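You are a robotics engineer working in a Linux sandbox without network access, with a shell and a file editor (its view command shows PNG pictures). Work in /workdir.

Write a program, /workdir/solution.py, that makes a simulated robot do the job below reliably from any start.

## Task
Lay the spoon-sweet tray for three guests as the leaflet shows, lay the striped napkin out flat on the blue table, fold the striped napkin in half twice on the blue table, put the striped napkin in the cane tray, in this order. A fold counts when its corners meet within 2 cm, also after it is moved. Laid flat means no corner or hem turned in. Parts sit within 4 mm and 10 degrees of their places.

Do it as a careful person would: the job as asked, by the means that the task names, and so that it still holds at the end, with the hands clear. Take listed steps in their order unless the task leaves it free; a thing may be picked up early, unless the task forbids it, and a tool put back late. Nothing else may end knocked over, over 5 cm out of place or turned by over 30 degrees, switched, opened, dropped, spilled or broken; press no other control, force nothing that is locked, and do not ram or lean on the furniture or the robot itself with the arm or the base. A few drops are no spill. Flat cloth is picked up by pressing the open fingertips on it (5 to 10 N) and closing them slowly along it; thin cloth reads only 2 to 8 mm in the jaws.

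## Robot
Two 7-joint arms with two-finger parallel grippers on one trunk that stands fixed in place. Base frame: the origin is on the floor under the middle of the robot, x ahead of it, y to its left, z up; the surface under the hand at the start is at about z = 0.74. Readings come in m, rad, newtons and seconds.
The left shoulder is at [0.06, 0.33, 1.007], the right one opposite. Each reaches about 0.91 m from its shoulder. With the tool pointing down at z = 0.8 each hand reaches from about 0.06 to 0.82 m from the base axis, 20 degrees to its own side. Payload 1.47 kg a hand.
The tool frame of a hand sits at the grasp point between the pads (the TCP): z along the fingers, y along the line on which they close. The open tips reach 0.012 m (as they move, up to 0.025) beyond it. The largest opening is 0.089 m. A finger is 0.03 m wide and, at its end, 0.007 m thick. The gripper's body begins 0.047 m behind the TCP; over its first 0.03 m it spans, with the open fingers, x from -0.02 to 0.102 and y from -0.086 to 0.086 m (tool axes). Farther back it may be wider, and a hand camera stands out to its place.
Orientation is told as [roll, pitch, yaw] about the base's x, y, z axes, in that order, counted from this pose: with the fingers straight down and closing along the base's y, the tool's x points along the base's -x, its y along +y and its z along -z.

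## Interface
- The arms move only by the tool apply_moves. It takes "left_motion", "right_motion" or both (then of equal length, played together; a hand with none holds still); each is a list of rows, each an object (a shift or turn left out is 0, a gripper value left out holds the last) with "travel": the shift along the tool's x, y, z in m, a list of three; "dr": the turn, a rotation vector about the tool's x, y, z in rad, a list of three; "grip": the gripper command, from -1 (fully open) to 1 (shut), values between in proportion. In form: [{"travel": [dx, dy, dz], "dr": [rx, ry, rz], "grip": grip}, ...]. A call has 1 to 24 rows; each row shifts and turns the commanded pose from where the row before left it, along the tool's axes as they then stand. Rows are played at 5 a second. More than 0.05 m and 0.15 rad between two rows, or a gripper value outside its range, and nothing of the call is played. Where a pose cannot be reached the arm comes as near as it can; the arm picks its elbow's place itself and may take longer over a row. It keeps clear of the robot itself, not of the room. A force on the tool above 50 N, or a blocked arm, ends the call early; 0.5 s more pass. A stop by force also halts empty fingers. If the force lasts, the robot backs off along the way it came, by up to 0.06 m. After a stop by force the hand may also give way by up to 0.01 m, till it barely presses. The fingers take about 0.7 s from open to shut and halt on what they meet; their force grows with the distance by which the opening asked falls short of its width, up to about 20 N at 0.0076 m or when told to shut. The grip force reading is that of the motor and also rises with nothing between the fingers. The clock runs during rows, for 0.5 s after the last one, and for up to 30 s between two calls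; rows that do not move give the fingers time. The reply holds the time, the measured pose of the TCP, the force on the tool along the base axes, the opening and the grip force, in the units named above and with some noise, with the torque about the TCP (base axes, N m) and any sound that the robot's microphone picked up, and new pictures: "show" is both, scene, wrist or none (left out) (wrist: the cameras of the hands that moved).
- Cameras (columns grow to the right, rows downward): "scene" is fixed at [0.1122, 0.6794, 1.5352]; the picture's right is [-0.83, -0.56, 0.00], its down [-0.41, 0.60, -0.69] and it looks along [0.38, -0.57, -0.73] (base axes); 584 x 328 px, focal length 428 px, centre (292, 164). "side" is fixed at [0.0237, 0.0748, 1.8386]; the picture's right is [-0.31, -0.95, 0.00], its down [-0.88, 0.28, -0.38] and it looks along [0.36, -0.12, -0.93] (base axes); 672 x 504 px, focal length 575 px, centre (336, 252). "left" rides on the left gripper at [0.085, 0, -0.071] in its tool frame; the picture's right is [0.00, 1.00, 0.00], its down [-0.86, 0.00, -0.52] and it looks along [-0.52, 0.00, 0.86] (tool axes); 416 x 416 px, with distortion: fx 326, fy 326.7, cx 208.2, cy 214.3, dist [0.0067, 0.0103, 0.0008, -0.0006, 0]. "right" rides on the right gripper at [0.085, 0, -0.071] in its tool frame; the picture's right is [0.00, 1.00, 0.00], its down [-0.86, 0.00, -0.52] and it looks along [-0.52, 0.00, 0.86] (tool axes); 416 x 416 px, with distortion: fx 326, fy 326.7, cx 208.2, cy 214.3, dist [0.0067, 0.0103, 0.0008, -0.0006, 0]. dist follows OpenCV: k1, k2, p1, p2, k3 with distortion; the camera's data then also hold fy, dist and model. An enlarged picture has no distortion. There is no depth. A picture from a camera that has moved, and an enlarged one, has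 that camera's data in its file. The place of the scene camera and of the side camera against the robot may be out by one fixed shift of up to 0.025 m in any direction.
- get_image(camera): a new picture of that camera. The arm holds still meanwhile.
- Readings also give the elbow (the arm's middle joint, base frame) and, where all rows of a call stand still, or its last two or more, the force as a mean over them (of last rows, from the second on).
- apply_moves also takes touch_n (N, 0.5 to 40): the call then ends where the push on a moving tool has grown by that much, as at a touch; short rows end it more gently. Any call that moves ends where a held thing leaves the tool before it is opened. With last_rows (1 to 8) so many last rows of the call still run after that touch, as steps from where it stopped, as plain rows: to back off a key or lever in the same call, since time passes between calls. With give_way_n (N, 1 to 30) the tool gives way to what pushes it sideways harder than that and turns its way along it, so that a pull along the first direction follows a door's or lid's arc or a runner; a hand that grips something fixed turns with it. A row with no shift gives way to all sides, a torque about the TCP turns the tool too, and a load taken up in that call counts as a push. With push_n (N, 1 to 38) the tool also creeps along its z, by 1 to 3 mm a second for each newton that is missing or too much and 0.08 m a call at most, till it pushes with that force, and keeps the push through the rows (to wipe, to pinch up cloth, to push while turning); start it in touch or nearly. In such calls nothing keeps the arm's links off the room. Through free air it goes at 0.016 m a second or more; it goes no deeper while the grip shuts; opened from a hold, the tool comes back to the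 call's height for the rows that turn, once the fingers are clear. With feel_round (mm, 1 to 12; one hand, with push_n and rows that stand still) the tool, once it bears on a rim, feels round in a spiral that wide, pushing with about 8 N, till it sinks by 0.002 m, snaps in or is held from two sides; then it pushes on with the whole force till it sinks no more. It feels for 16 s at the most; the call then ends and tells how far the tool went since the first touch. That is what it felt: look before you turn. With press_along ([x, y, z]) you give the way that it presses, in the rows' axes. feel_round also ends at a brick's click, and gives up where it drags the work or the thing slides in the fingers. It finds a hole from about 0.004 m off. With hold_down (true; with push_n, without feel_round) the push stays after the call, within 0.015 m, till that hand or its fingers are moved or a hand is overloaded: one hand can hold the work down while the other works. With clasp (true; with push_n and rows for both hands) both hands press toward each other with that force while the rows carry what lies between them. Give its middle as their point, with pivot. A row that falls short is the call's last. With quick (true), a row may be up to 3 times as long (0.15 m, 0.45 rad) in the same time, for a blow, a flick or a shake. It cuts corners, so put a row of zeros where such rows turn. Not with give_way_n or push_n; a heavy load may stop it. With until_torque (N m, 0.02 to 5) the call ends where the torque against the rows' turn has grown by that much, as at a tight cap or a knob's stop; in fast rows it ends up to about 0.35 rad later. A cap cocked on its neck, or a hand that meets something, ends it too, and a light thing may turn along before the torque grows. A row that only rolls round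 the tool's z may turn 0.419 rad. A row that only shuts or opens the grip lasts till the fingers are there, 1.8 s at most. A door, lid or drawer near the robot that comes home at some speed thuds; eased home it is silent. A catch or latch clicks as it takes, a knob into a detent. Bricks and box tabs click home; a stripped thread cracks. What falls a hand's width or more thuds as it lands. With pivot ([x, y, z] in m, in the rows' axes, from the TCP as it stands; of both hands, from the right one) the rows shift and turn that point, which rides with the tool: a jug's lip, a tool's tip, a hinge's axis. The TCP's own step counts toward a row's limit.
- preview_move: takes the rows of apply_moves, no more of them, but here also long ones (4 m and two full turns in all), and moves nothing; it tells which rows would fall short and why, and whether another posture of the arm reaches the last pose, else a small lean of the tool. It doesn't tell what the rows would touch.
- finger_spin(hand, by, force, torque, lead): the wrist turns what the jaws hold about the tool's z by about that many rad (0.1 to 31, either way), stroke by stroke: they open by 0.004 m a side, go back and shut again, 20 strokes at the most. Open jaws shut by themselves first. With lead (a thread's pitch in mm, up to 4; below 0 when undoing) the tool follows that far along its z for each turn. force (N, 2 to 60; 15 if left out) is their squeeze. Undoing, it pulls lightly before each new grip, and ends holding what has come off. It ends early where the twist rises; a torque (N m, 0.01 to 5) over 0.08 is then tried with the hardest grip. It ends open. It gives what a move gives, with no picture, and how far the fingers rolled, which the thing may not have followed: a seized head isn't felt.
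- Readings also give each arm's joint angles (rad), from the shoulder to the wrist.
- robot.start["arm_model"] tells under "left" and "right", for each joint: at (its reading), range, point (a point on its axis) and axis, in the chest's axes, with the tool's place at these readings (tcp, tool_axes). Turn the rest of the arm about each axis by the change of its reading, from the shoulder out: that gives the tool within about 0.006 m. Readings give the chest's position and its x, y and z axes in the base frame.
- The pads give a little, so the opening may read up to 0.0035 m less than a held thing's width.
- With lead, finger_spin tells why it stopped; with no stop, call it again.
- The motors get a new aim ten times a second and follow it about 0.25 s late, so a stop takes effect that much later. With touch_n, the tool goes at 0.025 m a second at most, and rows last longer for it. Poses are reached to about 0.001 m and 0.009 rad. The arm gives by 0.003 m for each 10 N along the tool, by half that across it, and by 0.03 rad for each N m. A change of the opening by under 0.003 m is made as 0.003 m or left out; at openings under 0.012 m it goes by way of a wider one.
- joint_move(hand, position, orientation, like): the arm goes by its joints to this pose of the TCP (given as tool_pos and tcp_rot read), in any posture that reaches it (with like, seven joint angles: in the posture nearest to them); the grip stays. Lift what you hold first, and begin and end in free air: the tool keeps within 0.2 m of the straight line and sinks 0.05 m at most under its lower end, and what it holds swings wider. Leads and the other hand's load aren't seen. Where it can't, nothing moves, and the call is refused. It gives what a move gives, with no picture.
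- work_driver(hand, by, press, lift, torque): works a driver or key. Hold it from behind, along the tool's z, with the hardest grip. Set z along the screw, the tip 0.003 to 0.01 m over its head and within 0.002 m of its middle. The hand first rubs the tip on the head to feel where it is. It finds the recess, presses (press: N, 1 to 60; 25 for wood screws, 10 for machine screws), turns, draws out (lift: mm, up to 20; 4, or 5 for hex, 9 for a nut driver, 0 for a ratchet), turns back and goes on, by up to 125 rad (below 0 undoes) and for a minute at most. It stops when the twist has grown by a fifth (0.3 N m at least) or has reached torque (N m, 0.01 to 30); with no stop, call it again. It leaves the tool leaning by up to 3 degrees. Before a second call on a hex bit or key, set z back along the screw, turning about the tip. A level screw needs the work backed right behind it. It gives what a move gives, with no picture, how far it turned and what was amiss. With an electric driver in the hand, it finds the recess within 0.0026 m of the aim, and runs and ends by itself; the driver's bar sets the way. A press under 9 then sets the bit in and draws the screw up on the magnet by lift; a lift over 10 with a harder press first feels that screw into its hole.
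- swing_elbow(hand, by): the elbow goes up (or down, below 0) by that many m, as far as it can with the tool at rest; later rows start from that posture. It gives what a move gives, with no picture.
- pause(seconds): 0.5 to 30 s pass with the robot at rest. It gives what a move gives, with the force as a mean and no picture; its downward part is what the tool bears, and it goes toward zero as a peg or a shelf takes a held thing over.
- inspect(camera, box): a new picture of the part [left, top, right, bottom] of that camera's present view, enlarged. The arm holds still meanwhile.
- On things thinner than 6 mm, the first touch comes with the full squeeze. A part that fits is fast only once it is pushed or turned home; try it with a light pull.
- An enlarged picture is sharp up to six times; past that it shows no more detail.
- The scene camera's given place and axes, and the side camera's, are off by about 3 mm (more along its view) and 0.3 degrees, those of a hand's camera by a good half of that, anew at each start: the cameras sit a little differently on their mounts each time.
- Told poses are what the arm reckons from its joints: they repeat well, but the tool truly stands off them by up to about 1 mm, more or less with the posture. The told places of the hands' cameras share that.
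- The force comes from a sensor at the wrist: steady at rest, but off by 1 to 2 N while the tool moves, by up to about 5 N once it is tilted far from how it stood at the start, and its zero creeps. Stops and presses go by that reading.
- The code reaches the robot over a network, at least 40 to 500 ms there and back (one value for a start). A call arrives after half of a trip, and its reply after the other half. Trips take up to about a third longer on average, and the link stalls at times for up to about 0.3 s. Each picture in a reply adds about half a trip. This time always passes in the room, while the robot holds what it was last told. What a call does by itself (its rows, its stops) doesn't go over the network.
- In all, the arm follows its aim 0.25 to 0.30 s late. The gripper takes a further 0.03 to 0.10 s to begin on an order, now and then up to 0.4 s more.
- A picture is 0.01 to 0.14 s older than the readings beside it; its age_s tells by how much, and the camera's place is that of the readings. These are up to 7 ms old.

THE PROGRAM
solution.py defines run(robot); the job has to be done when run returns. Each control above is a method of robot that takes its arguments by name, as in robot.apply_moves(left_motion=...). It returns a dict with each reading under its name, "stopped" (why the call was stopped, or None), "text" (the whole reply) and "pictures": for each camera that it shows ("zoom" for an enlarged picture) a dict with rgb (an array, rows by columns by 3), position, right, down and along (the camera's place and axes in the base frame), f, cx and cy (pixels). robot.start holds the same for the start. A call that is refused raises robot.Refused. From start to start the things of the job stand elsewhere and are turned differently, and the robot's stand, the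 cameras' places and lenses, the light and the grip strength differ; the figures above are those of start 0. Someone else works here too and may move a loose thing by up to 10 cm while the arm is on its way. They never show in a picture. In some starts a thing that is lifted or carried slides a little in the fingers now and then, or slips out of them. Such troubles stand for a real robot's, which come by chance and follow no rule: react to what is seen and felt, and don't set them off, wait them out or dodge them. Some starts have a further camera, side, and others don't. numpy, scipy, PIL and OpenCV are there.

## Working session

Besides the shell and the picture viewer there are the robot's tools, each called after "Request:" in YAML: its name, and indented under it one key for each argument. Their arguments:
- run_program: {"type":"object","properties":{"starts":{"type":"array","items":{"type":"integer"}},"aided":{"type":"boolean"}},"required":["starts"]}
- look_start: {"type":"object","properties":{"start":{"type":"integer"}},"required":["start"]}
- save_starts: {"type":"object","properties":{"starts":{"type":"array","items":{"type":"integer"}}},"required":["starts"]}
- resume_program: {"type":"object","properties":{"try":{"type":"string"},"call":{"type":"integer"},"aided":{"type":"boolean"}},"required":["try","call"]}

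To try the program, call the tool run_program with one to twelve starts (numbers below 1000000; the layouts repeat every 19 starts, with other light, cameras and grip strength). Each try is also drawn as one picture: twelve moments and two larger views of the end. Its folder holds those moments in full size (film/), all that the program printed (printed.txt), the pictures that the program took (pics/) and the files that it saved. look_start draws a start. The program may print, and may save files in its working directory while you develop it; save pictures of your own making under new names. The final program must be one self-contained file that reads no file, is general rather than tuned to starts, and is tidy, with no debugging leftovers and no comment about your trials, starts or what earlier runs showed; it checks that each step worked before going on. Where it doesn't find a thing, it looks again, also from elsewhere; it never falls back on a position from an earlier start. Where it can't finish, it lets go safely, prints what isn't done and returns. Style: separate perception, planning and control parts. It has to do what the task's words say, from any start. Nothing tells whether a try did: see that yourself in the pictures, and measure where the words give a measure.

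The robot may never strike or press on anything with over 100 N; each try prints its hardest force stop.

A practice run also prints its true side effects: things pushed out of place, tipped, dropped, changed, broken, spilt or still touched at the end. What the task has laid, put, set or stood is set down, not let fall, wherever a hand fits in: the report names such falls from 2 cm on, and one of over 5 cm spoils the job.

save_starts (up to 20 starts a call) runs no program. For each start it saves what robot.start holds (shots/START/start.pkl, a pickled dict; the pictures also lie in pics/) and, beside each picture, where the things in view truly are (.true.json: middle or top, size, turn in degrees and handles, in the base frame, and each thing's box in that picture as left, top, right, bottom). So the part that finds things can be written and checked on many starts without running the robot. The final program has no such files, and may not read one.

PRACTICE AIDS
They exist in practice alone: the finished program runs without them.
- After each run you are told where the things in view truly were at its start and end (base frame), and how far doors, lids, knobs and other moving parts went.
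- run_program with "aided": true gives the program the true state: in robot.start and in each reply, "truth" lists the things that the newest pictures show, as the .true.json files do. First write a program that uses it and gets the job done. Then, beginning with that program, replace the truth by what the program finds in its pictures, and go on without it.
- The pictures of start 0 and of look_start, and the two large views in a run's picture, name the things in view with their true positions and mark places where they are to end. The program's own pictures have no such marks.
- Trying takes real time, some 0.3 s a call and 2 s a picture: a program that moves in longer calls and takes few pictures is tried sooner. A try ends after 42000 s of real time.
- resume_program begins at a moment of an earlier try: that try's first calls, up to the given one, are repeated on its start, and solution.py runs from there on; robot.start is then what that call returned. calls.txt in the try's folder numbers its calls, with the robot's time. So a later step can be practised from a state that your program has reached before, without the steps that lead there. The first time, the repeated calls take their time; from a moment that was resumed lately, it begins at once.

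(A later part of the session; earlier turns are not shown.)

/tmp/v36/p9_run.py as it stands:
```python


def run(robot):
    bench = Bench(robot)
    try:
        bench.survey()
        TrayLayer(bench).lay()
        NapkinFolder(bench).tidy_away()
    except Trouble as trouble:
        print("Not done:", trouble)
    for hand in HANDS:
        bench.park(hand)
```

```bash
cd /workdir/dev; cat p2b_napkin.py p6_napkin.py p9_run.py
```

```text
NAPKIN_SIDE = 0.27
NAPKIN = Kind("napkin", (NAPKIN_SIDE / 2, NAPKIN_SIDE / 2), 0.0, 0.002, period=np.pi / 2)
SHORTEST_SIDES = np.array([(0.264, 0.264), (0.122, 0.255), (0.12, 0.12)])
LONGEST_SIDES = np.array([(0.29, 0.29), (0.15, 0.292), (0.152, 0.158)])
DEEPEST_FLAWS = (0.0068, 0.016, 0.016)
STRIPE_FROM_HEM = {True: 0.0445, False: 0.032}
REDNESS = np.array([1.0, -1.0, 0.0])


def is_cloth(colour):
    return colour @ WARMTH > 0.3


@dataclass
class Tip:
    """A place where the napkin's outline juts out: the way it points, the angle that the outline turns by,
    and how much it looks like one of the napkin's own corners."""
    xy: np.ndarray
    outward: np.ndarray
    turn: float
    likeness: float


@dataclass
class Flaw:
    """A place on the napkin's proper outline, and how far inside of it the cloth ends."""
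    xy: np.ndarray
    outward: np.ndarray
    depth: float


class Cloth:
    """The napkin as views from above show it: the patch of warm colour on the table that has the most red in it."""

    def __init__(self, views, grid, scene):
        self.grid, self.view = grid, views[0]
        in_picture = colour_field(views, grid, 0.001, lambda colour: 1) > 0
        views = [view.without(scene.solids()) for view in views]
        warm, gap = colour_field(views, grid, 0.001, is_cloth) > 0.5, scene.table.gap(grid.xy)
        warm = warm & (gap < -0.013) | ndimage.binary_opening(warm & (gap < -0.002), iterations=7)
        self.red = colour_field(views, grid, 0.001, lambda colour: np.clip((colour @ REDNESS - 0.5) / 0.4, 0, 1))
        labels, count = ndimage.label(ndimage.binary_opening(warm, iterations=2))
        reds = ndimage.sum_labels(self.red, labels, np.arange(1, count + 2))
        self.mask = ndimage.binary_fill_holes(labels == reds.argmax() + 1)
        self.share = self.mask.sum() * (grid.cell / NAPKIN_SIDE) ** 2
        self.found = self.share > 0.08
        self.whole = self.found and in_picture[ndimage.binary_dilation(self.mask, iterations=3)].all()
        self.inside = (ndimage.distance_transform_edt(self.mask) - ndimage.distance_transform_edt(~self.mask)) * grid.cell
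        if self.found:
            self.centre = grid.xy[self.mask].mean(0)
            self.outline = grid.xy[self.mask & ~ndimage.binary_erosion(self.mask)]

    def box(self):
        return box_round(self.outline)

    def corners(self):
        """The outline's four outermost points, counterclockwise."""
        ways = heading(self.box().yaw + (np.arange(4) + 0.5) * np.pi / 2)
        return self.outline[(self.outline @ ways).argmax(0)]

    def corners_toward(self, way):
        """The two corners of the side that faces a way."""
        return sorted(self.corners(), key=lambda corner: corner @ heading(way))[2:]

    def tips(self):
        """The places that stay outermost over a wide range of directions, counterclockwise."""
        ways = heading(np.arange(120) * np.pi / 60)
        outermost, tips = self.outline[(self.outline @ ways).argmax(0)], []
        close = np.linalg.norm(outermost[:, None] - outermost, axis=-1) < 0.008
        while close.sum(1).max() >= 8:
            group = close[close.sum(1).argmax()].copy()
            outward = unit(ways[:, group].sum(1))
            xy = self.outline[(self.outline @ outward).argmax()]
            tips.append(Tip(xy, outward, group.sum() * np.pi / 60, self.corner_likeness(xy)))
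            close[group] = close[:, group] = False
        return sorted(tips, key=lambda tip: bearing(tip.outward))

    def corner_likeness(self, xy):
        """How well two hems at a right angle, with the first stripe at its proper distance, fit at a point."""
        spots = xy + patch((-0.002, 0, 0.002), (-0.002, 0, 0.002))
        angles, short, best = np.arange(0, 2 * np.pi, 0.06), np.linspace(0.003, 0.024, 6), 0.0
        cloth, red = self.mask.astype(np.float32), self.red
        for red_hem, mirror in itertools.product((True, False), (1, -1)):
            stripe = STRIPE_FROM_HEM[red_hem]
            long = np.linspace(0.003, stripe + 0.005, 10)
            tests = [(1 - cloth, patch(short - 0.004, (-0.003, -0.007))), (1 - cloth, patch((-0.003, -0.007), long - 0.004)),
                     (cloth, patch(short, 0.002)), (cloth, patch(0.002, long)),
                     (cloth - red, patch(short[:4], np.linspace(0.008, stripe - 0.01, 4))),
                     (red, patch(short[:4], (stripe - 0.003, stripe + 0.003))),
                     (0.3 + 0.7 * red if red_hem else 1 - red, patch(short, 0.0015))]
            axes = np.stack([heading(angles).T, mirror * heading(angles + np.pi / 2).T], 1)
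            shares = [self.grid.read(layer, spots[:, None, None] + points @ axes).mean(-1) for layer, points in tests]
            best = max(best, np.prod(shares, 0).max())
        return best

    def frame(self):
        """The points where straight lines along the four sides meet."""
        corners, lines = self.corners(), []
        for a, b in zip(corners, np.roll(corners, -1, 0)):
            along, across = ((self.outline - a) @ turn2(bearing(b - a))).T
            on_side = (np.abs(along - dist(a, b) / 2) < 0.43 * dist(a, b) + 0.002) & (np.abs(across) < 0.05)
            along, across = np.append(along[on_side], (0, 1e-3 + dist(a, b))), np.append(across[on_side], (0, 0))
            slope, offset = 0.0, np.median(across)
            for _ in range(6):
                slope, offset = np.polyfit(along, across, 1, w=1 / np.hypot(1, (across - slope * along - offset) / 0.002))
            normal = turn2(bearing(b - a)) @ (-slope, 1)
            lines.append((*normal, normal @ a + offset))
        pairs = [np.array([lines[k - 1], lines[k]]) for k in range(4)]
        return np.array([np.linalg.lstsq(pair[:, :2], pair[:, 2], rcond=None)[0] for pair in pairs])

    def flaw(self):
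        """The place where the napkin falls shortest of its frame."""
        frame = self.frame()
        spots = np.vstack(np.linspace(frame, np.roll(frame, 1, 0), 40))
        worst = spots[self.grid.read(self.inside, spots).argmin()]
        ranges = np.linalg.norm(self.outline - worst, axis=1)
        near = self.outline[ranges < 1.15 * ranges.min() + 1e-4].mean(0)
        return Flaw(worst, unit(unit(worst - near) + unit(worst - self.centre)), -self.grid.read(self.inside, worst))

    def diagonal(self, about):
        """The way of the diagonal that runs nearest to a given way."""
        return about + wrap(self.box().yaw + np.pi / 4 - about, np.pi / 2)

    def has_size(self, folds, slack=0.0):
        """Whether the sides are as long as those of the napkin folded so many times."""
        framed, outer = (np.sort(np.linalg.norm(four - np.roll(four, 1, 0), axis=1)) for four in (self.frame(), self.corners()))
        return ((framed > SHORTEST_SIDES[folds].repeat(2) - slack).all()
                and (np.maximum(framed, outer) < LONGEST_SIDES[folds].repeat(2) + slack).all())

    def fits_box(self, folds):
        """Whether the rectangle round the napkin is about that of the one folded so many times, even if a corner droops."""
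        sides = 2 * np.sort(self.box().kind.half)
        return (0.9 * SHORTEST_SIDES[folds] < sides).all() and (sides < LONGEST_SIDES[folds] + 0.005).all()

    def lies_folded(self, folds, slack=0.0):
        """Whether the outline is that of the napkin folded so many times, with no corner or hem turned in."""
        return self.has_size(folds, slack) and self.flaw().depth < DEEPEST_FLAWS[folds] + slack

    def same_as(self, other):
        return other is not None and np.abs(other.grid.read(other.inside, self.outline)).mean() < 0.004

    def agrees_with(self, view, scene):
        """Whether a closer view still shows the napkin's edge where it was."""
        colour, seen = view.without(scene.solids()).sample(lifted(self.grid.xy, 0.001))
        band = seen & (np.abs(np.abs(self.inside) - 0.012) < 0.005) & (scene.table.gap(self.grid.xy) < -0.005)
        return band.sum() < 300 or (is_cloth(colour) == self.mask)[band].mean() > (0.85 if self.share > 0.9 else 0.72)


def edge_error(view, table, near):
    """How much farther out than it is thought to be a view shows the table's edge round a point of it."""
    grid = Grid.around(near, 0.16, 0.001)
    top = ndimage.binary_opening(colour_field([view], grid, 0.0, is_table) > 0.5, iterations=2)
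    gap = table.gap(grid.xy)
    outermost = np.where(top & (gap < 0.015), gap, -1.0).max(0)
    found = outermost[(outermost > -0.012) & (table.gap(grid.xy[-1]) < -0.02)]
    return float(np.median(found)) if len(found) > 30 else 0.0


def stripes_in(view, scene):
    """The smallest rectangle round the napkin's stripes near the cane tray, or None if none lie in that tray."""
    grid = Grid.around(scene.basket.xy, 0.16, 0.001)
    view = view.without([solid for solid in scene.solids() if solid is not scene.basket])
    red = grid.xy[ndimage.binary_opening(colour_field([view], grid, 0.01, lambda colour: colour @ REDNESS > 1.0) > 0.5, iterations=2)]
    if (scene.basket.gap(red) < -0.01).sum() > 200:
        return box_round(red)


def lies_stowed(stripes, basket):
    return (stripes is not None and basket.gap(stripes.corners()).max() < 0.0
            and 0.028 < min(stripes.kind.half) and abs(max(stripes.kind.half) - NAPKIN_SIDE / 4) < 0.011)


OPT = dict(rounds=110, again=False)


class NapkinFolder:
    """Spreads the napkin, folds it twice and lays it in the cane tray."""

    def __init__(self, bench, check_tray):
        self.bench, self.arms, self.scene, self.check_tray = bench, bench.arms, bench.scene, check_tray
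        self.site = self.pivot = self.basket_home = self.basket_aside = self.doubted = None
        self.shunned, self.wiped, self.spines = [], [], []
        self.last_share, self.may_turn, self.flipped = None, True, False
        self.stalls = self.nearly_flat = self.vain_wipes = 0

    def tidy_away(self):
        self.plan_room()
        try:
            self.fold_and_stow()
        finally:
            persist("the cane tray is not back in its place", self.slide_basket, self.basket_home)

    def fold_and_stow(self):
        """Goes on from each shape that looks right, and back to spreading from any other."""
        for _ in range(OPT['rounds']):
            self.make_room()
            cloth, folds = self.view(), len(self.spines)
            try:
                if not cloth.lies_folded(folds, 0.002 * (folds == 0 and self.nearly_flat > 12)):
                    (self.give_up_folds if folds else self.flatten)(cloth)
                elif folds < 2:
                    (self.fold_across if folds else self.fold)(cloth)
                elif OPT['again']:
                    self.nearly_flat = 0
                    self.stow(cloth)
                    note('ALL DONE')
                    self.fetch()
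                else:
                    return self.stow(cloth)
            except Setback as setback:
                note('SETBACK', setback)
                continue
        raise Trouble("the napkin is not " + ("laid flat and folded", "folded twice", "in the cane tray")[len(self.spines)])

    def give_up_folds(self, cloth):
        """Slides a napkin that is folded amiss back from the table's edge, to be spread again by its open corners."""
        self.shunned = [corner for spine in self.spines for corner in cloth.corners_toward(spine)]
        self.spines, self.stalls, self.may_turn = [], 0, True
        stops = [xy for xy in lane(self.scene.table)[::-1] if xy[1] > cloth.centre[1] + 0.03]
        if stops:
            self.slide(cloth, [(xy, 0.0) for xy in (*stops, folding_place(self.site))])

    def others(self):
        return [solid for solid in self.scene.solids() if solid is not self.scene.basket]

    def plan_room(self):
        """Chooses where the napkin is to lie, and where the cane tray is to stand for the time being."""
        bench, scene = self.bench, self.scene
        bench.take_turn("right")
        bench.calibrate("right", scene.basket)
        self.site, self.basket_home = plan_site(scene.table, self.others()), scene.basket.xy.copy()
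        note('SITE', self.site.xy, self.site.yaw)
        self.pivot = plan_pivot(self.site, self.others())
        self.basket_aside = scene.basket.xy + plan_shift(scene.basket, self.site, self.pivot, scene.table, self.others())

    def make_room(self):
        if dist(self.scene.basket.xy, self.basket_aside) > 0.016:
            persist("the cane tray is in the napkin's way", self.slide_basket, self.basket_aside)

    def find_basket(self):
        bench, scene = self.bench, self.scene
        bench.take_turn("right")
        bench.travel("right", overview_pose("right", scene.basket.xy, 0.33), MAX_OPENING)
        view = bench.look("right")
        if not scene.refresh(view, scene.basket):
            bench.survey()
            raise Setback("the cane tray is not where it was")
        return view

    def slide_basket(self, goal):
        arms, bench = self.arms, self.bench
        for _ in range(3):
            stripes, basket = stripes_in(self.find_basket(), self.scene), self.scene.basket
            shift = goal - basket.xy
            if np.linalg.norm(shift) < 0.012:
                return
            grasp = rim_grasp(basket, shift, self.others(), stripes)
            bench.travel("right", grasp.at_height(0.08), 0.022)
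            arms.go("right", grasp.at_height(0.055))
            if arms.go("right", grasp, touch_n=5) == "done":
                arms.set_opening(["right"], 0.0, rows=4)
                note('RIM', arms.opening("right"), shift)
                if arms.opening("right") > 0.003:
                    arms.go("right", arms.pose("right").moved(shift), speed=0.1)
                    basket.xy = basket.xy + arms.pose("right").xy - grasp.xy
                arms.set_opening(["right"], 0.016)
            arms.go("right", arms.pose("right").at_height(0.09))
        raise Setback("it does not follow the hand")

    def view(self):
        """Looks down on the napkin, from other places again until all of it is in the picture."""
        bench, scene = self.bench, self.scene
        for turn in (0.0, 0.0, 0.7, -0.7, 0.0):
            bench.take_turn("right")
            bench.travel("right", overview_pose("right", scene.napkin, 0.46, turn), MAX_OPENING)
            self.arms.unwind("right")
            cloth = Cloth([bench.look("right")], Grid.around(scene.napkin, 0.3, 0.001), scene)
            if cloth.found:
                scene.napkin = cloth.centre
            else:
                bench.survey()
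            if cloth.whole:
                note('CLOTH', cloth, self.arms.robot.n)
                return cloth
        raise Trouble("the napkin is not to be seen in full")

    def touch_down(self, hand):
        """Lowers the fingertips until they touch close over the table."""
        for _ in range(3):
            self.arms.go(hand, self.arms.pose(hand).at_height(0.015), speed=0.02, touch_n=2)
            if self.arms.pose(hand).height < TIP_LENGTH + 0.007:
< truncated lines 294-311 >
...e cloth, if it still lies as it was seen."""
        hands = sorted(poses, reverse=True)
        for hand in hands:
            self.bench.travel(hand, poses[hand].at_height(0.13 if reach_margin(hand, poses[hand]) > 0.02 else 0.075), opening)
        if cloth and not cloth.same_as(self.doubted) and not cloth.agrees_with(self.bench.look(hands[0]), self.scene):
            self.doubted = cloth
            raise Setback("it was moved")
        self.doubted = None
        self.arms.follow({hand: [poses[hand].at_height(0.042)] for hand in hands}, speed=0.12)

    def pinch_up(self, cloth, carry):
        """Pinches the cloth where a carry begins."""
        arms, hands, style = self.arms, list(carry.pinches), next(iter(carry.pinches.values())).style
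        self.come_over(cloth, {hand: carry.start_pose(hand) for hand in hands}, style.opening)
        self.work_jaws({hand: pinch.shift for hand, pinch in carry.pinches.items()}, 0.0, style.push, round(style.opening / 0.005))
        if arms.readings["stopped"]:
            arms.set_opening(hands, 0.0, rows=3, push_n=style.push)
        note('PINCH', *['%s%.1f' % (hand[0], 1000 * arms.opening(hand)) for hand in hands], carry.margin, style)
        if min(arms.opening(hand) for hand in hands) < 0.0006:
            self.undo_pinches(carry)
            raise Setback("the jaws missed it")

    def undo_pinches(self, carry, wider=0.0):
        """Opens the jaws on the table, so that the cloth between the fingers lies flat again."""
        opening = next(iter(carry.pinches.values())).style.opening
        shifts = {hand: pinch.shift_to_open(hand, self.arms.pose(hand), wider) for hand, pinch in carry.pinches.items()}
        self.work_jaws(shifts, opening + wider, 3, 7)
        self.rise(shifts)

    def rise(self, hands):
        self.arms.follow({hand: [self.arms.pose(hand).moved(up=0.07)] for hand in hands}, speed=0.15)

    def trace(self, carry, lines, speed=0.15):
        self.arms.follow_through(carry.poses(lines), speed)

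    def stretch(self, carry):
        """Draws the hands apart until the hem between them is taut, and gives the span at which it just is not."""
        arms = self.arms
        arms.follow(carry.poses(carry.down[:1]), speed=0.012, touch_n=2)
        tips = [arms.pose(hand).p + TIP_LENGTH * arms.pose(hand).R[:, 2] for hand in HANDS]
        taut = (arms.force("right") - arms.force("left")) @ unit(tips[0] - tips[1]) / 2
        note('SPAN', carry.up[-1].span, dist(*tips), taut)
        return dist(*tips) - 0.003 - 0.001 * np.clip(taut, 0, 10)

    def flatten(self, cloth):
        """Wipes over a flaw in a napkin that is nearly flat, for as long as that helps. A flaw that outlasts
        wiping and spreading is tucked under, so the napkin is turned over. Any other napkin is spread."""
        flaw, solids = cloth.flaw(), self.scene.solids()
        if cloth.share > 0.94 and cloth.has_size(0, slack=0.012) and DEEPEST_FLAWS[0] <= flaw.depth < 0.04:
            self.nearly_flat += 1
            wipe = plan_wipe(flaw, solids)
            if wipe.margin > 0 and all(dist(flaw.xy, old.xy) > 0.04 or flaw.depth < old.depth - 0.0025 for old in self.wiped):
                return self.wipe(cloth, flaw, wipe)
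            self.vain_wipes += 1
            flip = self.vain_wipes > (flaw.depth < 0.011) and plan_flip(cloth, flaw, self.site, solids)
            if flip and flip.margin > -0.002:
                return self.flip(cloth, flip)
        self.spread(cloth)

    def flip(self, cloth, carry):
        """Lays the napkin with its free hem upside down, for the next spreading to take it by that hem."""
        note('FLIP', carry.down[-1], carry.margin)
        self.pinch_up(cloth, carry)
        self.trace(carry, carry.up + carry.down)
        self.undo_pinches(carry)
        self.scene.napkin, self.shunned, self.wiped = self.site.xy, [carry.down[2].end(hand) for hand in HANDS], []
        self.last_share, self.vain_wipes, self.may_turn, self.flipped = 0.4, 0, False, True

    def wipe(self, cloth, flaw, wipe):
        arms, hand = self.arms, wipe.hand
        note('WIPE', hand, flaw, wipe.margin)
        self.bench.take_turn(hand)
        self.come_over(cloth, {hand: wipe.poses[0]}, WIPE_OPENINGS[0])
        self.touch_down(hand)
        rows = [dict(row_between(a, b), grip=grip_command(opening))
                for a, b, opening in zip(wipe.poses, wipe.poses[1:], WIPE_OPENINGS[1:])]
        arms.play({hand: [STILL] * 4 + rows}, push_n=5)
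        self.rise([hand])
        self.wiped.append(flaw)

    def slide(self, cloth, stops):
        """Presses on the napkin and takes it through stops, each a place and the turn up to there."""
        stroke = plan_sliding([(cloth.centre, 0.0), *stops], self.scene.table, self.scene.solids())
        arms, hand = self.arms, stroke.hand
        note('TURN', hand, stops[-1][1], stroke.margin)
        if stroke.margin < -0.005:
            return
        self.bench.take_turn(hand)
        self.come_over(cloth, {hand: stroke.poses[0]}, PRESS_OPENING)
        arms.raise_elbow(hand)
        self.touch_down(hand)
        arms.play({hand: [STILL] * 3}, push_n=4)
        first = arms.pose(hand)
        arms.go(hand, *(pose.at_height(first.height) for pose in stroke.poses[1:]), speed=0.08, push_n=4)
        goal, turn = arms.pose(hand).xy, arms.pose(hand).yaw - first.yaw
        self.rise([hand])
        self.shunned = [goal + turn2(turn) @ (spot - cloth.centre) for spot in self.shunned]
        self.scene.napkin, self.spines = goal, [spine + turn for spine in self.spines]

    def turn(self, cloth, angle, goal):
        self.slide(cloth, [*turning_at(self.pivot, angle), (goal, angle)])

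    def spread(self, cloth):
        """Lays the napkin out by two of its tips, or else by one. Where that brings no gain, the pinch is varied."""
        first = self.last_share is None
        self.shunned, self.wiped = self.shunned + [flaw.xy for flaw in self.wiped[-1:]], []
        self.stalls = 0 if first or cloth.share > min(self.last_share + 0.06, 0.85) else self.stalls + 1
        self.last_share = cloth.share
        style, carry = OTHER_STYLES[(self.stalls - 1) % len(OTHER_STYLES)] if self.stalls else PLAIN, None
        stuck, self.flipped = self.flipped or self.stalls > 0 or cloth.share > 0.85 and not cloth.has_size(0), False
        setting = stuck, style, self.site, self.scene.table, self.scene.solids()
        if not first and self.stalls % 4 != 3 and cloth.share > 0.32:
            carry, turn = choose_spreading(cloth, self.shunned, *setting)
            askew, off_site = abs(turn) > 0.3, dist(cloth.centre, self.site.xy) > 0.012
            turning = askew and self.may_turn and cloth.share < 0.94 or (askew or off_site) and not carry and cloth.share > 0.7
            self.may_turn = not turning
            if turning:
                self.turn(cloth, turn, self.site.xy)
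                cloth = self.view()
                carry, _ = choose_spreading(cloth, self.shunned, *setting)
        if carry:
            self.pinch_up(cloth, carry)
            self.shunned = [carry.down[-1].end(hand) for hand in HANDS]
            self.trace(carry, carry.up, 0.18)
            span = self.stretch(carry)
            self.trace(carry, [replace(line, span=span) for line in carry.down])
        else:
            tip = choose_tug(cloth, self.shunned, first)
            carry = plan_tug(cloth, tip, style, 0.3 if self.stalls > 1 or self.shunned else 0.0, self.site, self.scene.solids())
            note('TUG', tip, carry.down[0], carry.margin)
            self.pinch_up(cloth, carry)
            self.shunned = []
            self.trace(carry, carry.up + carry.down, 0.15)
        self.undo_pinches(carry, WIDER_TO_SPREAD)
        self.scene.napkin = self.site.xy

    def fold(self, cloth):
        carry = plan_fold(cloth, self.site, self.scene.table, self.scene.solids())
        if carry.margin < -0.008:
            return self.turn(cloth, wrap(self.site.yaw - cloth.box().yaw, np.pi / 2), self.site.xy)
        self.check_tray()
        note('FOLD', carry.up[0], carry.down[-1], carry.margin)
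        self.pinch_up(cloth, carry)
        self.trace(carry, carry.up + carry.down, 0.12)
        self.let_go_of_spine()
        self.spines, self.scene.napkin = [carry.down[-1].yaw], carry.down[-1].moved(-0.05, 0).middle
        self.shunned, self.wiped, self.last_share, self.vain_wipes = [], [], 1.0, 0

    def let_go_of_spine(self):
        arms = self.arms
        arms.set_opening(HANDS, 0.012 + max(map(arms.opening, HANDS)), rows=3)
        arms.follow({hand: [pose.at(pose.p - 0.035 * pose.R[:, 2]), pose.at(pose.p - 0.05 * pose.R[:, 2] + 0.06 * UP)]
                     for hand, pose in zip(HANDS, map(arms.pose, HANDS))}, speed=0.1)
        arms.set_opening(HANDS, 0.04)

    def fold_across(self, cloth):
        """A pinch on the table is not sure of both layers. So the jaws take one end by its faces, and lay it on the other."""
        length = dist(*cloth.corners_toward(self.spines[0] + np.pi))
        handle = self.take(cloth, lambda cloth: end_handle(cloth, self.spines[0], length))
        self.arms.follow_through({"right": plan_turnover(handle, length)}, 0.08)
        self.let_go_of_corner()
        self.spines = [handle.inward - np.pi / 2, handle.inward + np.pi]
        self.scene.napkin = handle.xy + turn2(handle.inward) @ (0.75 * length, -0.04)

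    def stow(self, cloth):
        def handle_of(cloth):
            return corner_handle(cloth, self.spines)

        scene = self.scene
        if plan_stowing(scene.basket, self.others()).margin < 0.02:
            self.push_out(cloth, handle_of)
            persist("the cane tray is out of reach", self.slide_basket, toward_home(scene.basket, self.basket_home, scene.napkin))
            cloth = self.view()
        self.arms.follow_through({"right": plan_hoisting(self.take(cloth, handle_of))}, 0.1)
        self.lay_in_basket()
        stripes = stripes_in(self.find_basket(), scene)
        note('SNAP stowed', self.arms.robot.n, stripes and (stripes.kind.half, self.scene.basket.inward(stripes.xy)))
        if not lies_stowed(stripes, scene.basket):
            self.fetch()
            raise Setback("it does not lie folded in the cane tray")

    def push_out(self, cloth, handle_of):
        """Slides the folded napkin until a handle of it juts out over the table's edge, and gives that as it then lies."""
        table, ahead, edge = self.scene.table, heading(SCOOP_YAW), scooping_place(self.scene.table)
        for _ in range(5):
            if not cloth.fits_box(len(self.spines)):
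                break
            handle = handle_of(cloth)
            turn, seen = wrap(SCOOP_YAW - handle.inward), edge - (edge_error(cloth.view, table, edge), 0.0)
            overhang = (seen[0] - handle.xy[0]) / ahead[0]
            note('OVERHANG', overhang, seen, handle.xy, turn)
            if abs(overhang - handle.overhang) < 0.0045 and abs(turn) < 0.1 and dist(handle.xy + overhang * ahead, seen) < 0.012:
                return replace(handle, overhang=overhang)
            stops = [(xy, 0.0) for xy in lane(table) if xy[1] < cloth.centre[1]] or turning_at(cloth.centre, turn * (abs(turn) > 0.5))
            self.slide(cloth, [*stops, (seen - handle.overhang * ahead + turn2(turn) @ (cloth.centre - handle.xy), turn)])
            cloth = self.view()
        raise Setback("it does not lie ready at the table's edge")

    def take(self, cloth, handle_of):
        """Takes all layers of a handle by their faces, and gives the handle as it lay."""
        arms = self.arms
        for _ in range(3):
            handle = self.push_out(cloth, handle_of)
            poses = plan_scoop(handle)
            self.bench.travel("right", poses[0], SCOOP_OPENING)
            if arms.go("right", *poses[1:3], speed=0.08) == "done" and arms.go("right", *poses[3:], speed=0.03) == "done":
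                self.work_upper_finger(0.0, 9)
                note('SCOOP %.1f' % (1000 * arms.opening("right")))
                if arms.opening("right") > 0.0015:
                    return handle
                self.let_go_of_corner()
            else:
                arms.go("right", poses[1].at_height(arms.pose("right").height), poses[0], speed=0.08)
            cloth = self.view()
        self.give_up_folds(cloth)
        raise Setback("the jaws missed it")

    def work_upper_finger(self, opening, rows):
        """Opens or shuts the right hand's leaning jaws with the lower fingertip staying where it is."""
        arms = self.arms
        openings, lower = np.linspace(arms.opening("right"), opening, rows + 1), -np.sign(arms.pose("right").R[2, 1])
        tips = np.array([(0.0, lower * width / 2, tip_length(width)) for width in openings])
        arms.play({"right": [{"travel": (before - after).tolist(), "grip": grip_command(width)}
                             for before, after, width in zip(tips, tips[1:], openings[1:])] + [STILL] * 2})

    def let_go_of_corner(self):
        self.work_upper_finger(0.018, 3)
        pose = self.arms.pose("right")
        self.arms.go("right", *(pose.moved(-back * unit(pose.lean), up) for back, up in ((0.022, 0.012), (0.05, 0.03), (0.06, 0.08))), speed=0.06)

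    def lay_in_basket(self):
        arms, scene = self.arms, self.scene
        yaw = bearing(scene.basket.xy - SHOULDER["right"][:2]) + 1.3
        arms.go("right", viewing_pose(lifted(scene.basket.xy, 0), 0.38, yaw, CAMERA_PITCH), speed=0.12)
        pose = arms.pose("right")
        hanging = Thing(Kind("napkin", (0.1, 0.025), 0.0, HANGING_DIAGONAL + 0.03), pose.xy, pose.yaw, pose.height - HANGING_DIAGONAL - 0.03)
        scene.refresh(self.bench.look("right"), scene.basket, [hanging], least_shift=0.004)
        stroke = plan_stowing(scene.basket, self.others())
        note('STOW', stroke.poses[-1], stroke.margin)
        arms.follow_through({"right": [stroke.poses[0].at_height(max(stroke.poses[0].height, pose.height)), *stroke.poses]}, 0.1)
        self.let_go_of_corner()

    def fetch(self):
        """Takes the napkin back to its site, if it lies on the cane tray."""
        self.spines = []
        self.make_room()
        stripes = stripes_in(self.find_basket(), self.scene)
        if stripes:
            carry = plan_fetching(stripes, self.scene.basket, self.site, self.others())
            persist("the napkin is not folded", self.pinch_up, None, carry)
            self.trace(carry, carry.up + carry.down)
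            self.undo_pinches(carry)
            self.scene.napkin = self.site.xy


def run(robot):
    bench, steps = Bench(robot), ["the tray is not laid", "the napkin is not laid flat, folded and stowed"]
    try:
        bench.survey()
        tray = TrayLayer(bench)
        tray.lay()
        steps.pop(0)
        NapkinFolder(bench, tray.straighten_forks).tidy_away()
        tray.straighten_forks()
    except (Trouble, robot.Refused) as trouble:
        print(f"Not done: {', and '.join(steps)} ({trouble}).")
    finally:
        bench.stand_down()
```

```bash
cd /workdir/dev; sed -n 1,290p p3b_napkin.py
```

```text
FINGERTIP = patch(np.linspace(-0.014, 0.014, 15), np.linspace(0.0005, 0.0065, 4))
STOW_OPENING = 0.06
PRESS_OPENING = 0.07
WIPE_OPENINGS = np.linspace(0.01, 0.066, 12)
TIP_LENGTH = 0.025
LEAN = 0.5
SCOOP_YAW, SCOOP_LEAN, SCOOP_OPENING, SCOOP_HEIGHT = 0.45, 0.9, 0.085, 0.009
HALF_DIAGONAL = NAPKIN_SIDE / 4 * np.sqrt(2)
HANGING_DIAGONAL = 0.166


@dataclass
class Style:
    """A way to pinch: a light push well inside the edge takes the top layer alone, a firm one takes all.
    `cover` is the share of each fingertip that lies on the cloth; `turn` turns the jaws from across a hem to along it."""
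    opening: float
    push: float
    cover: float = 1.0
    inset: float = 0.0
    turn: float = 0.0


PLAIN = Style(0.038, 6, 0.55)
OTHER_STYLES = [Style(0.038, 3, inset=0.004), Style(0.038, 4, 0.5, turn=np.pi / 2), PLAIN,
                Style(0.044, 3, inset=0.025), Style(0.05, 7, inset=0.012)]
FOLD_STYLE = Style(0.037, 7, inset=0.008)
WIDER_TO_SPREAD = 0.016


def plan_site(table, solids):
    """Where the napkin can lie flat with room round it and in reach of both hands."""
    ground, grid = Grid((0.05, -0.75), (0.95, 0.55), 0.002), Grid((0.3, -0.5), (0.7, 0.3), 0.004)
    free = 0.01 - table.gap(ground.xy)
    for solid in solids:
        free = np.minimum(free, solid.gap(ground.xy) - 0.2 * np.clip(solid.lift + solid.kind.height - 0.04, 0, 0.12))
    steps, best = np.linspace(-0.5, 0.5, 14) * NAPKIN_SIDE, None
    for yaw in np.arange(-0.4, 0.7, 0.05):
        site = Thing(NAPKIN, np.zeros(2), yaw)
        room = ground.read(free, grid.xy[:, :, None] + site.outward(patch(steps, steps))).min(-1)
        reach = np.ones(grid.shape)
        for hand, end in itertools.product(HANDS, (-1, 1)):
            out = np.linalg.norm(grid.xy + site.outward((end * 0.13, SIDE[hand] * 0.12)) - SHOULDER[hand][:2], axis=-1)
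            reach = np.minimum(reach, np.minimum(0.70 - out, out - 0.24))
        merit = np.minimum(room, 0.03) + 0.05 * room + 0.2 * np.minimum(reach, 0.1) + np.minimum(reach, 0.02) - 0.02 * abs(yaw)
        cell = np.unravel_index(merit.argmax(), grid.shape)
        if best is None or merit[cell] > best[0]:
            best = merit[cell], Thing(NAPKIN, grid.xy[cell], yaw)
    return best[1]


def overview_pose(hand, spot, distance, turn=0.0):
    """A pose that looks straight down on a spot, or at a slant where that is out of reach."""
    yaw = bearing(spot - SHOULDER[hand][:2]) + np.pi + turn
    poses = [viewing_pose(lifted(spot, 0), distance, yaw, slant, 0.1) for slant in (0.1, 0.0, 0.2, -0.1, 0.3, -0.2, -0.35)]
    return max(poses, key=lambda pose: min(reach_margin(hand, pose), 0.02))


def plan_pivot(site, solids):
    """The spot near the site where the napkin has room to turn round."""
    spots = site.xy + patch(*[np.arange(-0.08, 0.081, 0.004)] * 2)
    room = np.min([solid.gap(spots) for solid in solids], 0) - NAPKIN_SIDE / np.sqrt(2)
    return spots[(np.minimum(room, 0.012) - 0.1 * np.linalg.norm(spots - site.xy, axis=1)).argmax()]


def folding_place(site):
    """Where the napkin is to lie between its folds: near its site, and well before the right shoulder."""
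    return np.array([site.xy[0] - 0.02, np.clip(site.xy[1], -0.24, -0.17)])


def near_edge(table, y):
    """The point of the table's near edge at a y."""
    track = patch(np.arange(0, 0.7, 0.001), y)
    return track[np.argmax(table.gap(track) < 0)]


def has_drop(table):
    """Whether cloth can hang down between the table and the robot's stand."""
    return near_edge(table, -0.2)[0] > STAND_FRONT + 0.055


def scooping_place(table):
    """The point of the table's edge, beside the robot's stand, where a finger can get under the folded napkin."""
    return near_edge(table, np.clip(table.corners()[:, 1].min() + 0.085, STAND_END - 0.08, STAND_END - 0.053))


def lane(table):
    """The places by which the folded napkin's middle gets past the right shoulder."""
    x = max(scooping_place(table)[0] + 0.11, 0.32)
    return [np.array([x + 0.01, -0.27]), np.array([x, -0.42])]


@dataclass
class Handle:
    """A point of the folded napkin's outline, the way from there into the napkin, how far it can jut out
    over the table's edge without drooping, and the length that the jaws are to take by its faces."""
    xy: np.ndarray
    inward: float
    overhang: float
    bite: float

    def point(self, inward, height):
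        return lifted(self.xy + inward * heading(self.inward), height)


def end_handle(cloth, spine, length):
    """The end of the napkin that is folded once, beside its open corners. The open side has a known length,
    and is on the left for one who looks into the napkin."""
    near, far = sorted(cloth.corners_toward(spine + np.pi), key=lambda corner: corner @ heading(spine + np.pi / 2))
    inward = bearing(far - near)
    return Handle(far - turn2(inward) @ (length, 0.028), inward, 0.026, 0.026)


def corner_handle(cloth, spines):
    """The open corner of the napkin that is folded twice."""
    box, inward = cloth.box(), cloth.diagonal(spines[0] + wrap(spines[1] - spines[0]) / 2)
    return Handle(box.xy - np.hypot(*box.kind.half) * heading(inward), inward, 0.041, 0.033)


def plan_shift(basket, site, pivot, table, solids):
    """The shortest way to slide the cane tray well clear of where the napkin is to lie, to turn, and to be scooped up."""
    shifts = [length * heading(angle) for length in np.arange(0, 0.45, 0.01) for angle in np.arange(-2.4, 0.8, 0.1)]
    strip, square = (scooping_place(table) + turn2(SCOOP_YAW) @ (ahead, -0.02) for ahead in (0.1, 0.168))
    circles = [(pivot, NAPKIN_SIDE / np.sqrt(2)), (strip, 0.56 * NAPKIN_SIDE), (square, HALF_DIAGONAL),
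               *((xy, HALF_DIAGONAL) for xy in np.linspace(*lane(table), 4))]

    def room(shift):
        halfway, end = (Thing(BASKET, basket.xy + part * shift, basket.yaw) for part in (0.5, 1.0))
        edge = np.vstack([halfway.corners(), end.corners()])
        return min(site.gap(end.corners()).min() - 0.07, *(end.gap(xy) - radius - 0.02 for xy, radius in circles),
                   2 * (0.03 - table.gap(edge).max()), 0.72 - dist(end.xy, SHOULDER["right"][:2]),
                   *(solid.gap(edge).min() - 0.01 for solid in solids), 0.0)

    return max(shifts, key=room)


def toward_home(basket, home, napkin):
    """The place on the cane tray's way home before it comes too near to the middle of the napkin, folded twice."""
    way = np.linspace(basket.xy, home, 30)
    return [basket.xy, *itertools.takewhile(lambda xy: replace(basket, xy=xy).gap(napkin) > HALF_DIAGONAL + 0.015, way)][-1]


def rim_grasp(basket, shift, solids, stripes):
    """The pose with the jaws astride a wall of the cane tray that is best in reach before and after a shift,
    and clear of the napkin if that lies inside."""
    def merit(pose):
        ends = [pose, pose.moved(shift)]
        return (min(*(reach_margin("right", end) for end in ends), 0.04) - 0.03 * abs(unit(pose.xy - basket.xy) @ turn2(np.pi / 2) @ unit(shift))
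                + min(clearance(ends, hand_points(0.03), solids).min(), 0.02) + (min(stripes.gap(pose.xy), 0.03) if stripes else 0))

    return max((Pose(lifted(basket.xy + 0.092 * heading(wall), 0.037), wall + turn)
                for wall in basket.yaw + np.arange(4) * np.pi / 2 for turn in (-np.pi / 2, np.pi / 2)), key=merit)


def fingertips_at(hand, xy, height, yaw, lean):
    """The pose with the shut fingertips at a point, leaning along the arm as far as its reach asks for."""
    out, best = unit(xy - SHOULDER[hand][:2]), None
    for extra in sorted(np.linspace(-0.7, 0.7, 15), key=abs) if height > 0.03 else (0.0,):
        pose = Pose([0, 0, 0], yaw, lean + extra * out)
        pose = pose.at(lifted(xy, height) - TIP_LENGTH * pose.R[:, 2])
        margin = reach_margin(hand, pose)
        if best is None or margin > best[0]:
            best = margin, pose
        if margin > 0.008:
            break
    return best[1]


@dataclass
class Line:
    """The level line between the hands' fingertips. Its yaw is the way ahead, with the left hand on the left;
    `tilt` leans the fingers that way. A line without span is one hand's place."""
    middle: np.ndarray
    yaw: float
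    span: float
    height: float = 0.0
    tilt: float = 0.0

    @staticmethod
    def between(left, right):
        return Line((left + right) / 2, bearing(left - right) - np.pi / 2, dist(left, right))

    def end(self, hand):
        return self.middle + SIDE[hand] * self.span / 2 * heading(self.yaw + np.pi / 2)

    def moved(self, ahead, height, tilt=0.0):
        return replace(self, middle=self.middle + ahead * heading(self.yaw), height=height, tilt=tilt)

    def pose(self, hand, turn):
        return fingertips_at(hand, self.end(hand), self.height, self.yaw + turn, self.tilt * heading(self.yaw))


def hoist(first, last):
    """Lines that lead from the table up to where the cloth hangs, rising before they go across."""
    return [replace(first, middle=first.middle + (last.middle - first.middle) * t ** 1.5, yaw=first.yaw + (last.yaw - first.yaw) * t ** 1.5,
                    height=first.height + (last.height - first.height) * np.sin(t * np.pi / 2), tilt=last.tilt * t ** 1.5)
            for t in np.linspace(0, 1, 7)[1:]]


def touching_down(last, way, length, run, dip=0.008):
    """The two lines between which hanging cloth first touches the table, while it is already on its way."""
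    lower = last.moved(-way * (length - dip + run - 0.007), length - dip)
    return [lower.moved(-way * 2.3 * (dip + 0.014), length + 0.014), lower]


def drape(last, way, length, run, dip=0.008):
    """Lines along which cloth of a length, hanging from the hands, is drawn onto the table in the way ahead (1)
    or back (-1), and is drawn on by `run` to straighten it."""
    return touching_down(last, way, length, run, dip) + [
        last.moved(-way * 0.035, 0.035, last.tilt), last.moved(0, last.height + 0.012, last.tilt), last]


def over_edge(table, last, length, aside=0.0):
    """Lines along which cloth of a length is lowered beyond the table's near edge and drawn up over it.
    Its hem then never meets the table end on, and what was bent under is pulled straight.
    Where only a slot is left between the table and the robot's stand, the hem is dipped into that."""
    yaw = last.yaw + wrap(table.yaw - last.yaw, np.pi / 2)
    track = last.middle - np.outer(np.arange(0, 0.6, 0.002), heading((yaw + last.yaw) / 2 + aside))
    edge, radius = replace(last, middle=track[np.argmax(table.gap(track) > 0)], yaw=yaw), length - 0.035
    if has_drop(table):
        entry, steps = edge, ((-0.025, 0.02), (-0.025, -0.035))
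    else:
        entry = replace(edge, middle=np.array([STAND_FRONT + 0.009, last.span / 2 - 0.14]))
        steps = ((-0.036, 0.025), (-0.021, -0.008), (-0.001, -0.03), (0.035, -0.04))
    return [*(entry.moved(ahead, length + up, -LEAN) for ahead, up in steps),
            *(edge.moved(radius * np.sin(angle), radius * np.cos(angle), -LEAN) for angle in (0.4, 0.9)),
            last.moved(-0.035, 0.035, last.tilt), last.moved(0, last.height + 0.012, last.tilt), last]


def room_along(lines, solids):
    """The least distance from the solids of cloth that hangs or trails from a row of lines."""
    across = np.array([np.linspace(line.end("left"), line.end("right"), 10) for line in lines])
    return min(solid.gap(np.linspace(across[:-1], across[1:], 8)).min() for solid in solids)


def room_to_land(lines, solids):
    """The room that cloth has on the last stretch of its way, and before that, where it may brush the fork block."""
    return min(room_along(lines[-5:], solids), room_along(lines, [solid for solid in solids if solid.kind is not BLOCK]) + 0.025)


@dataclass
class Pinch:
    """Where open jaws press on the cloth, and how the hand moves while they shut."""
    xy: np.ndarray
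    closing: np.ndarray
    style: Style
    shift: np.ndarray = (0.0, 0.0)

    def pose(self, hand):
        return fingertips_at(hand, self.xy, 0.0, bearing(self.closing) + np.pi / 2, np.zeros(2))

    def shift_to_open(self, hand, pose, wider):
        """How the hand moves from a pose while the jaws open again, wider than they were at first."""
        return -turn2(pose.yaw - self.pose(hand).yaw) @ self.shift * (1 + wider / self.style.opening)


def pinch_near(cloth, xy, closing, style):
    """The spot nearest to a point at which both open fingertips lie on the cloth."""
    spots = xy + patch(*[np.arange(-0.07, 0.07, 0.0015)] * 2)
    axes = np.array([turn2(np.pi / 2) @ closing, closing])
    tips = [spots[:, None] + side * (FINGERTIP + (0, style.opening / 2)) @ axes for side in (-1, 1)]
    covered = np.min([(cloth.grid.read(cloth.inside, tip) > style.inset).mean(1) for tip in tips], 0)
    return spots[(np.linalg.norm(spots - xy, axis=1) + np.maximum(style.cover - covered, 0)).argmin()]


@dataclass
class Carry:
    """Cloth is pinched, taken up along some lines and laid down along others; `turns` are the tools' yaws on a line."""
    pinches: dict
    turns: dict
    up: list
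    down: list
    margin: float

    def start_pose(self, hand):
        return self.pinches[hand].pose(hand)

    def poses(self, lines):
        return {hand: [line.pose(hand, turn) for line in lines] for hand, turn in self.turns.items()}


def plan_carry(pinches, first, up, down, solids):
    """Turns each tool the way round that leaves the most room to its joints, to the things about and to the other arm."""
    options, best = {hand: [] for hand in pinches}, None
    for (hand, pinch), sign in itertools.product(pinches.items(), (1, -1)):
        pinch = replace(pinch, closing=sign * pinch.closing)
        turn = bearing(pinch.closing) + np.pi / 2 - first.yaw
        poses = [pinch.pose(hand)] + [line.pose(hand, turn) for line in up + down]
        twists = np.array([arm_posture(hand, pose)[2] for pose in poses])
```

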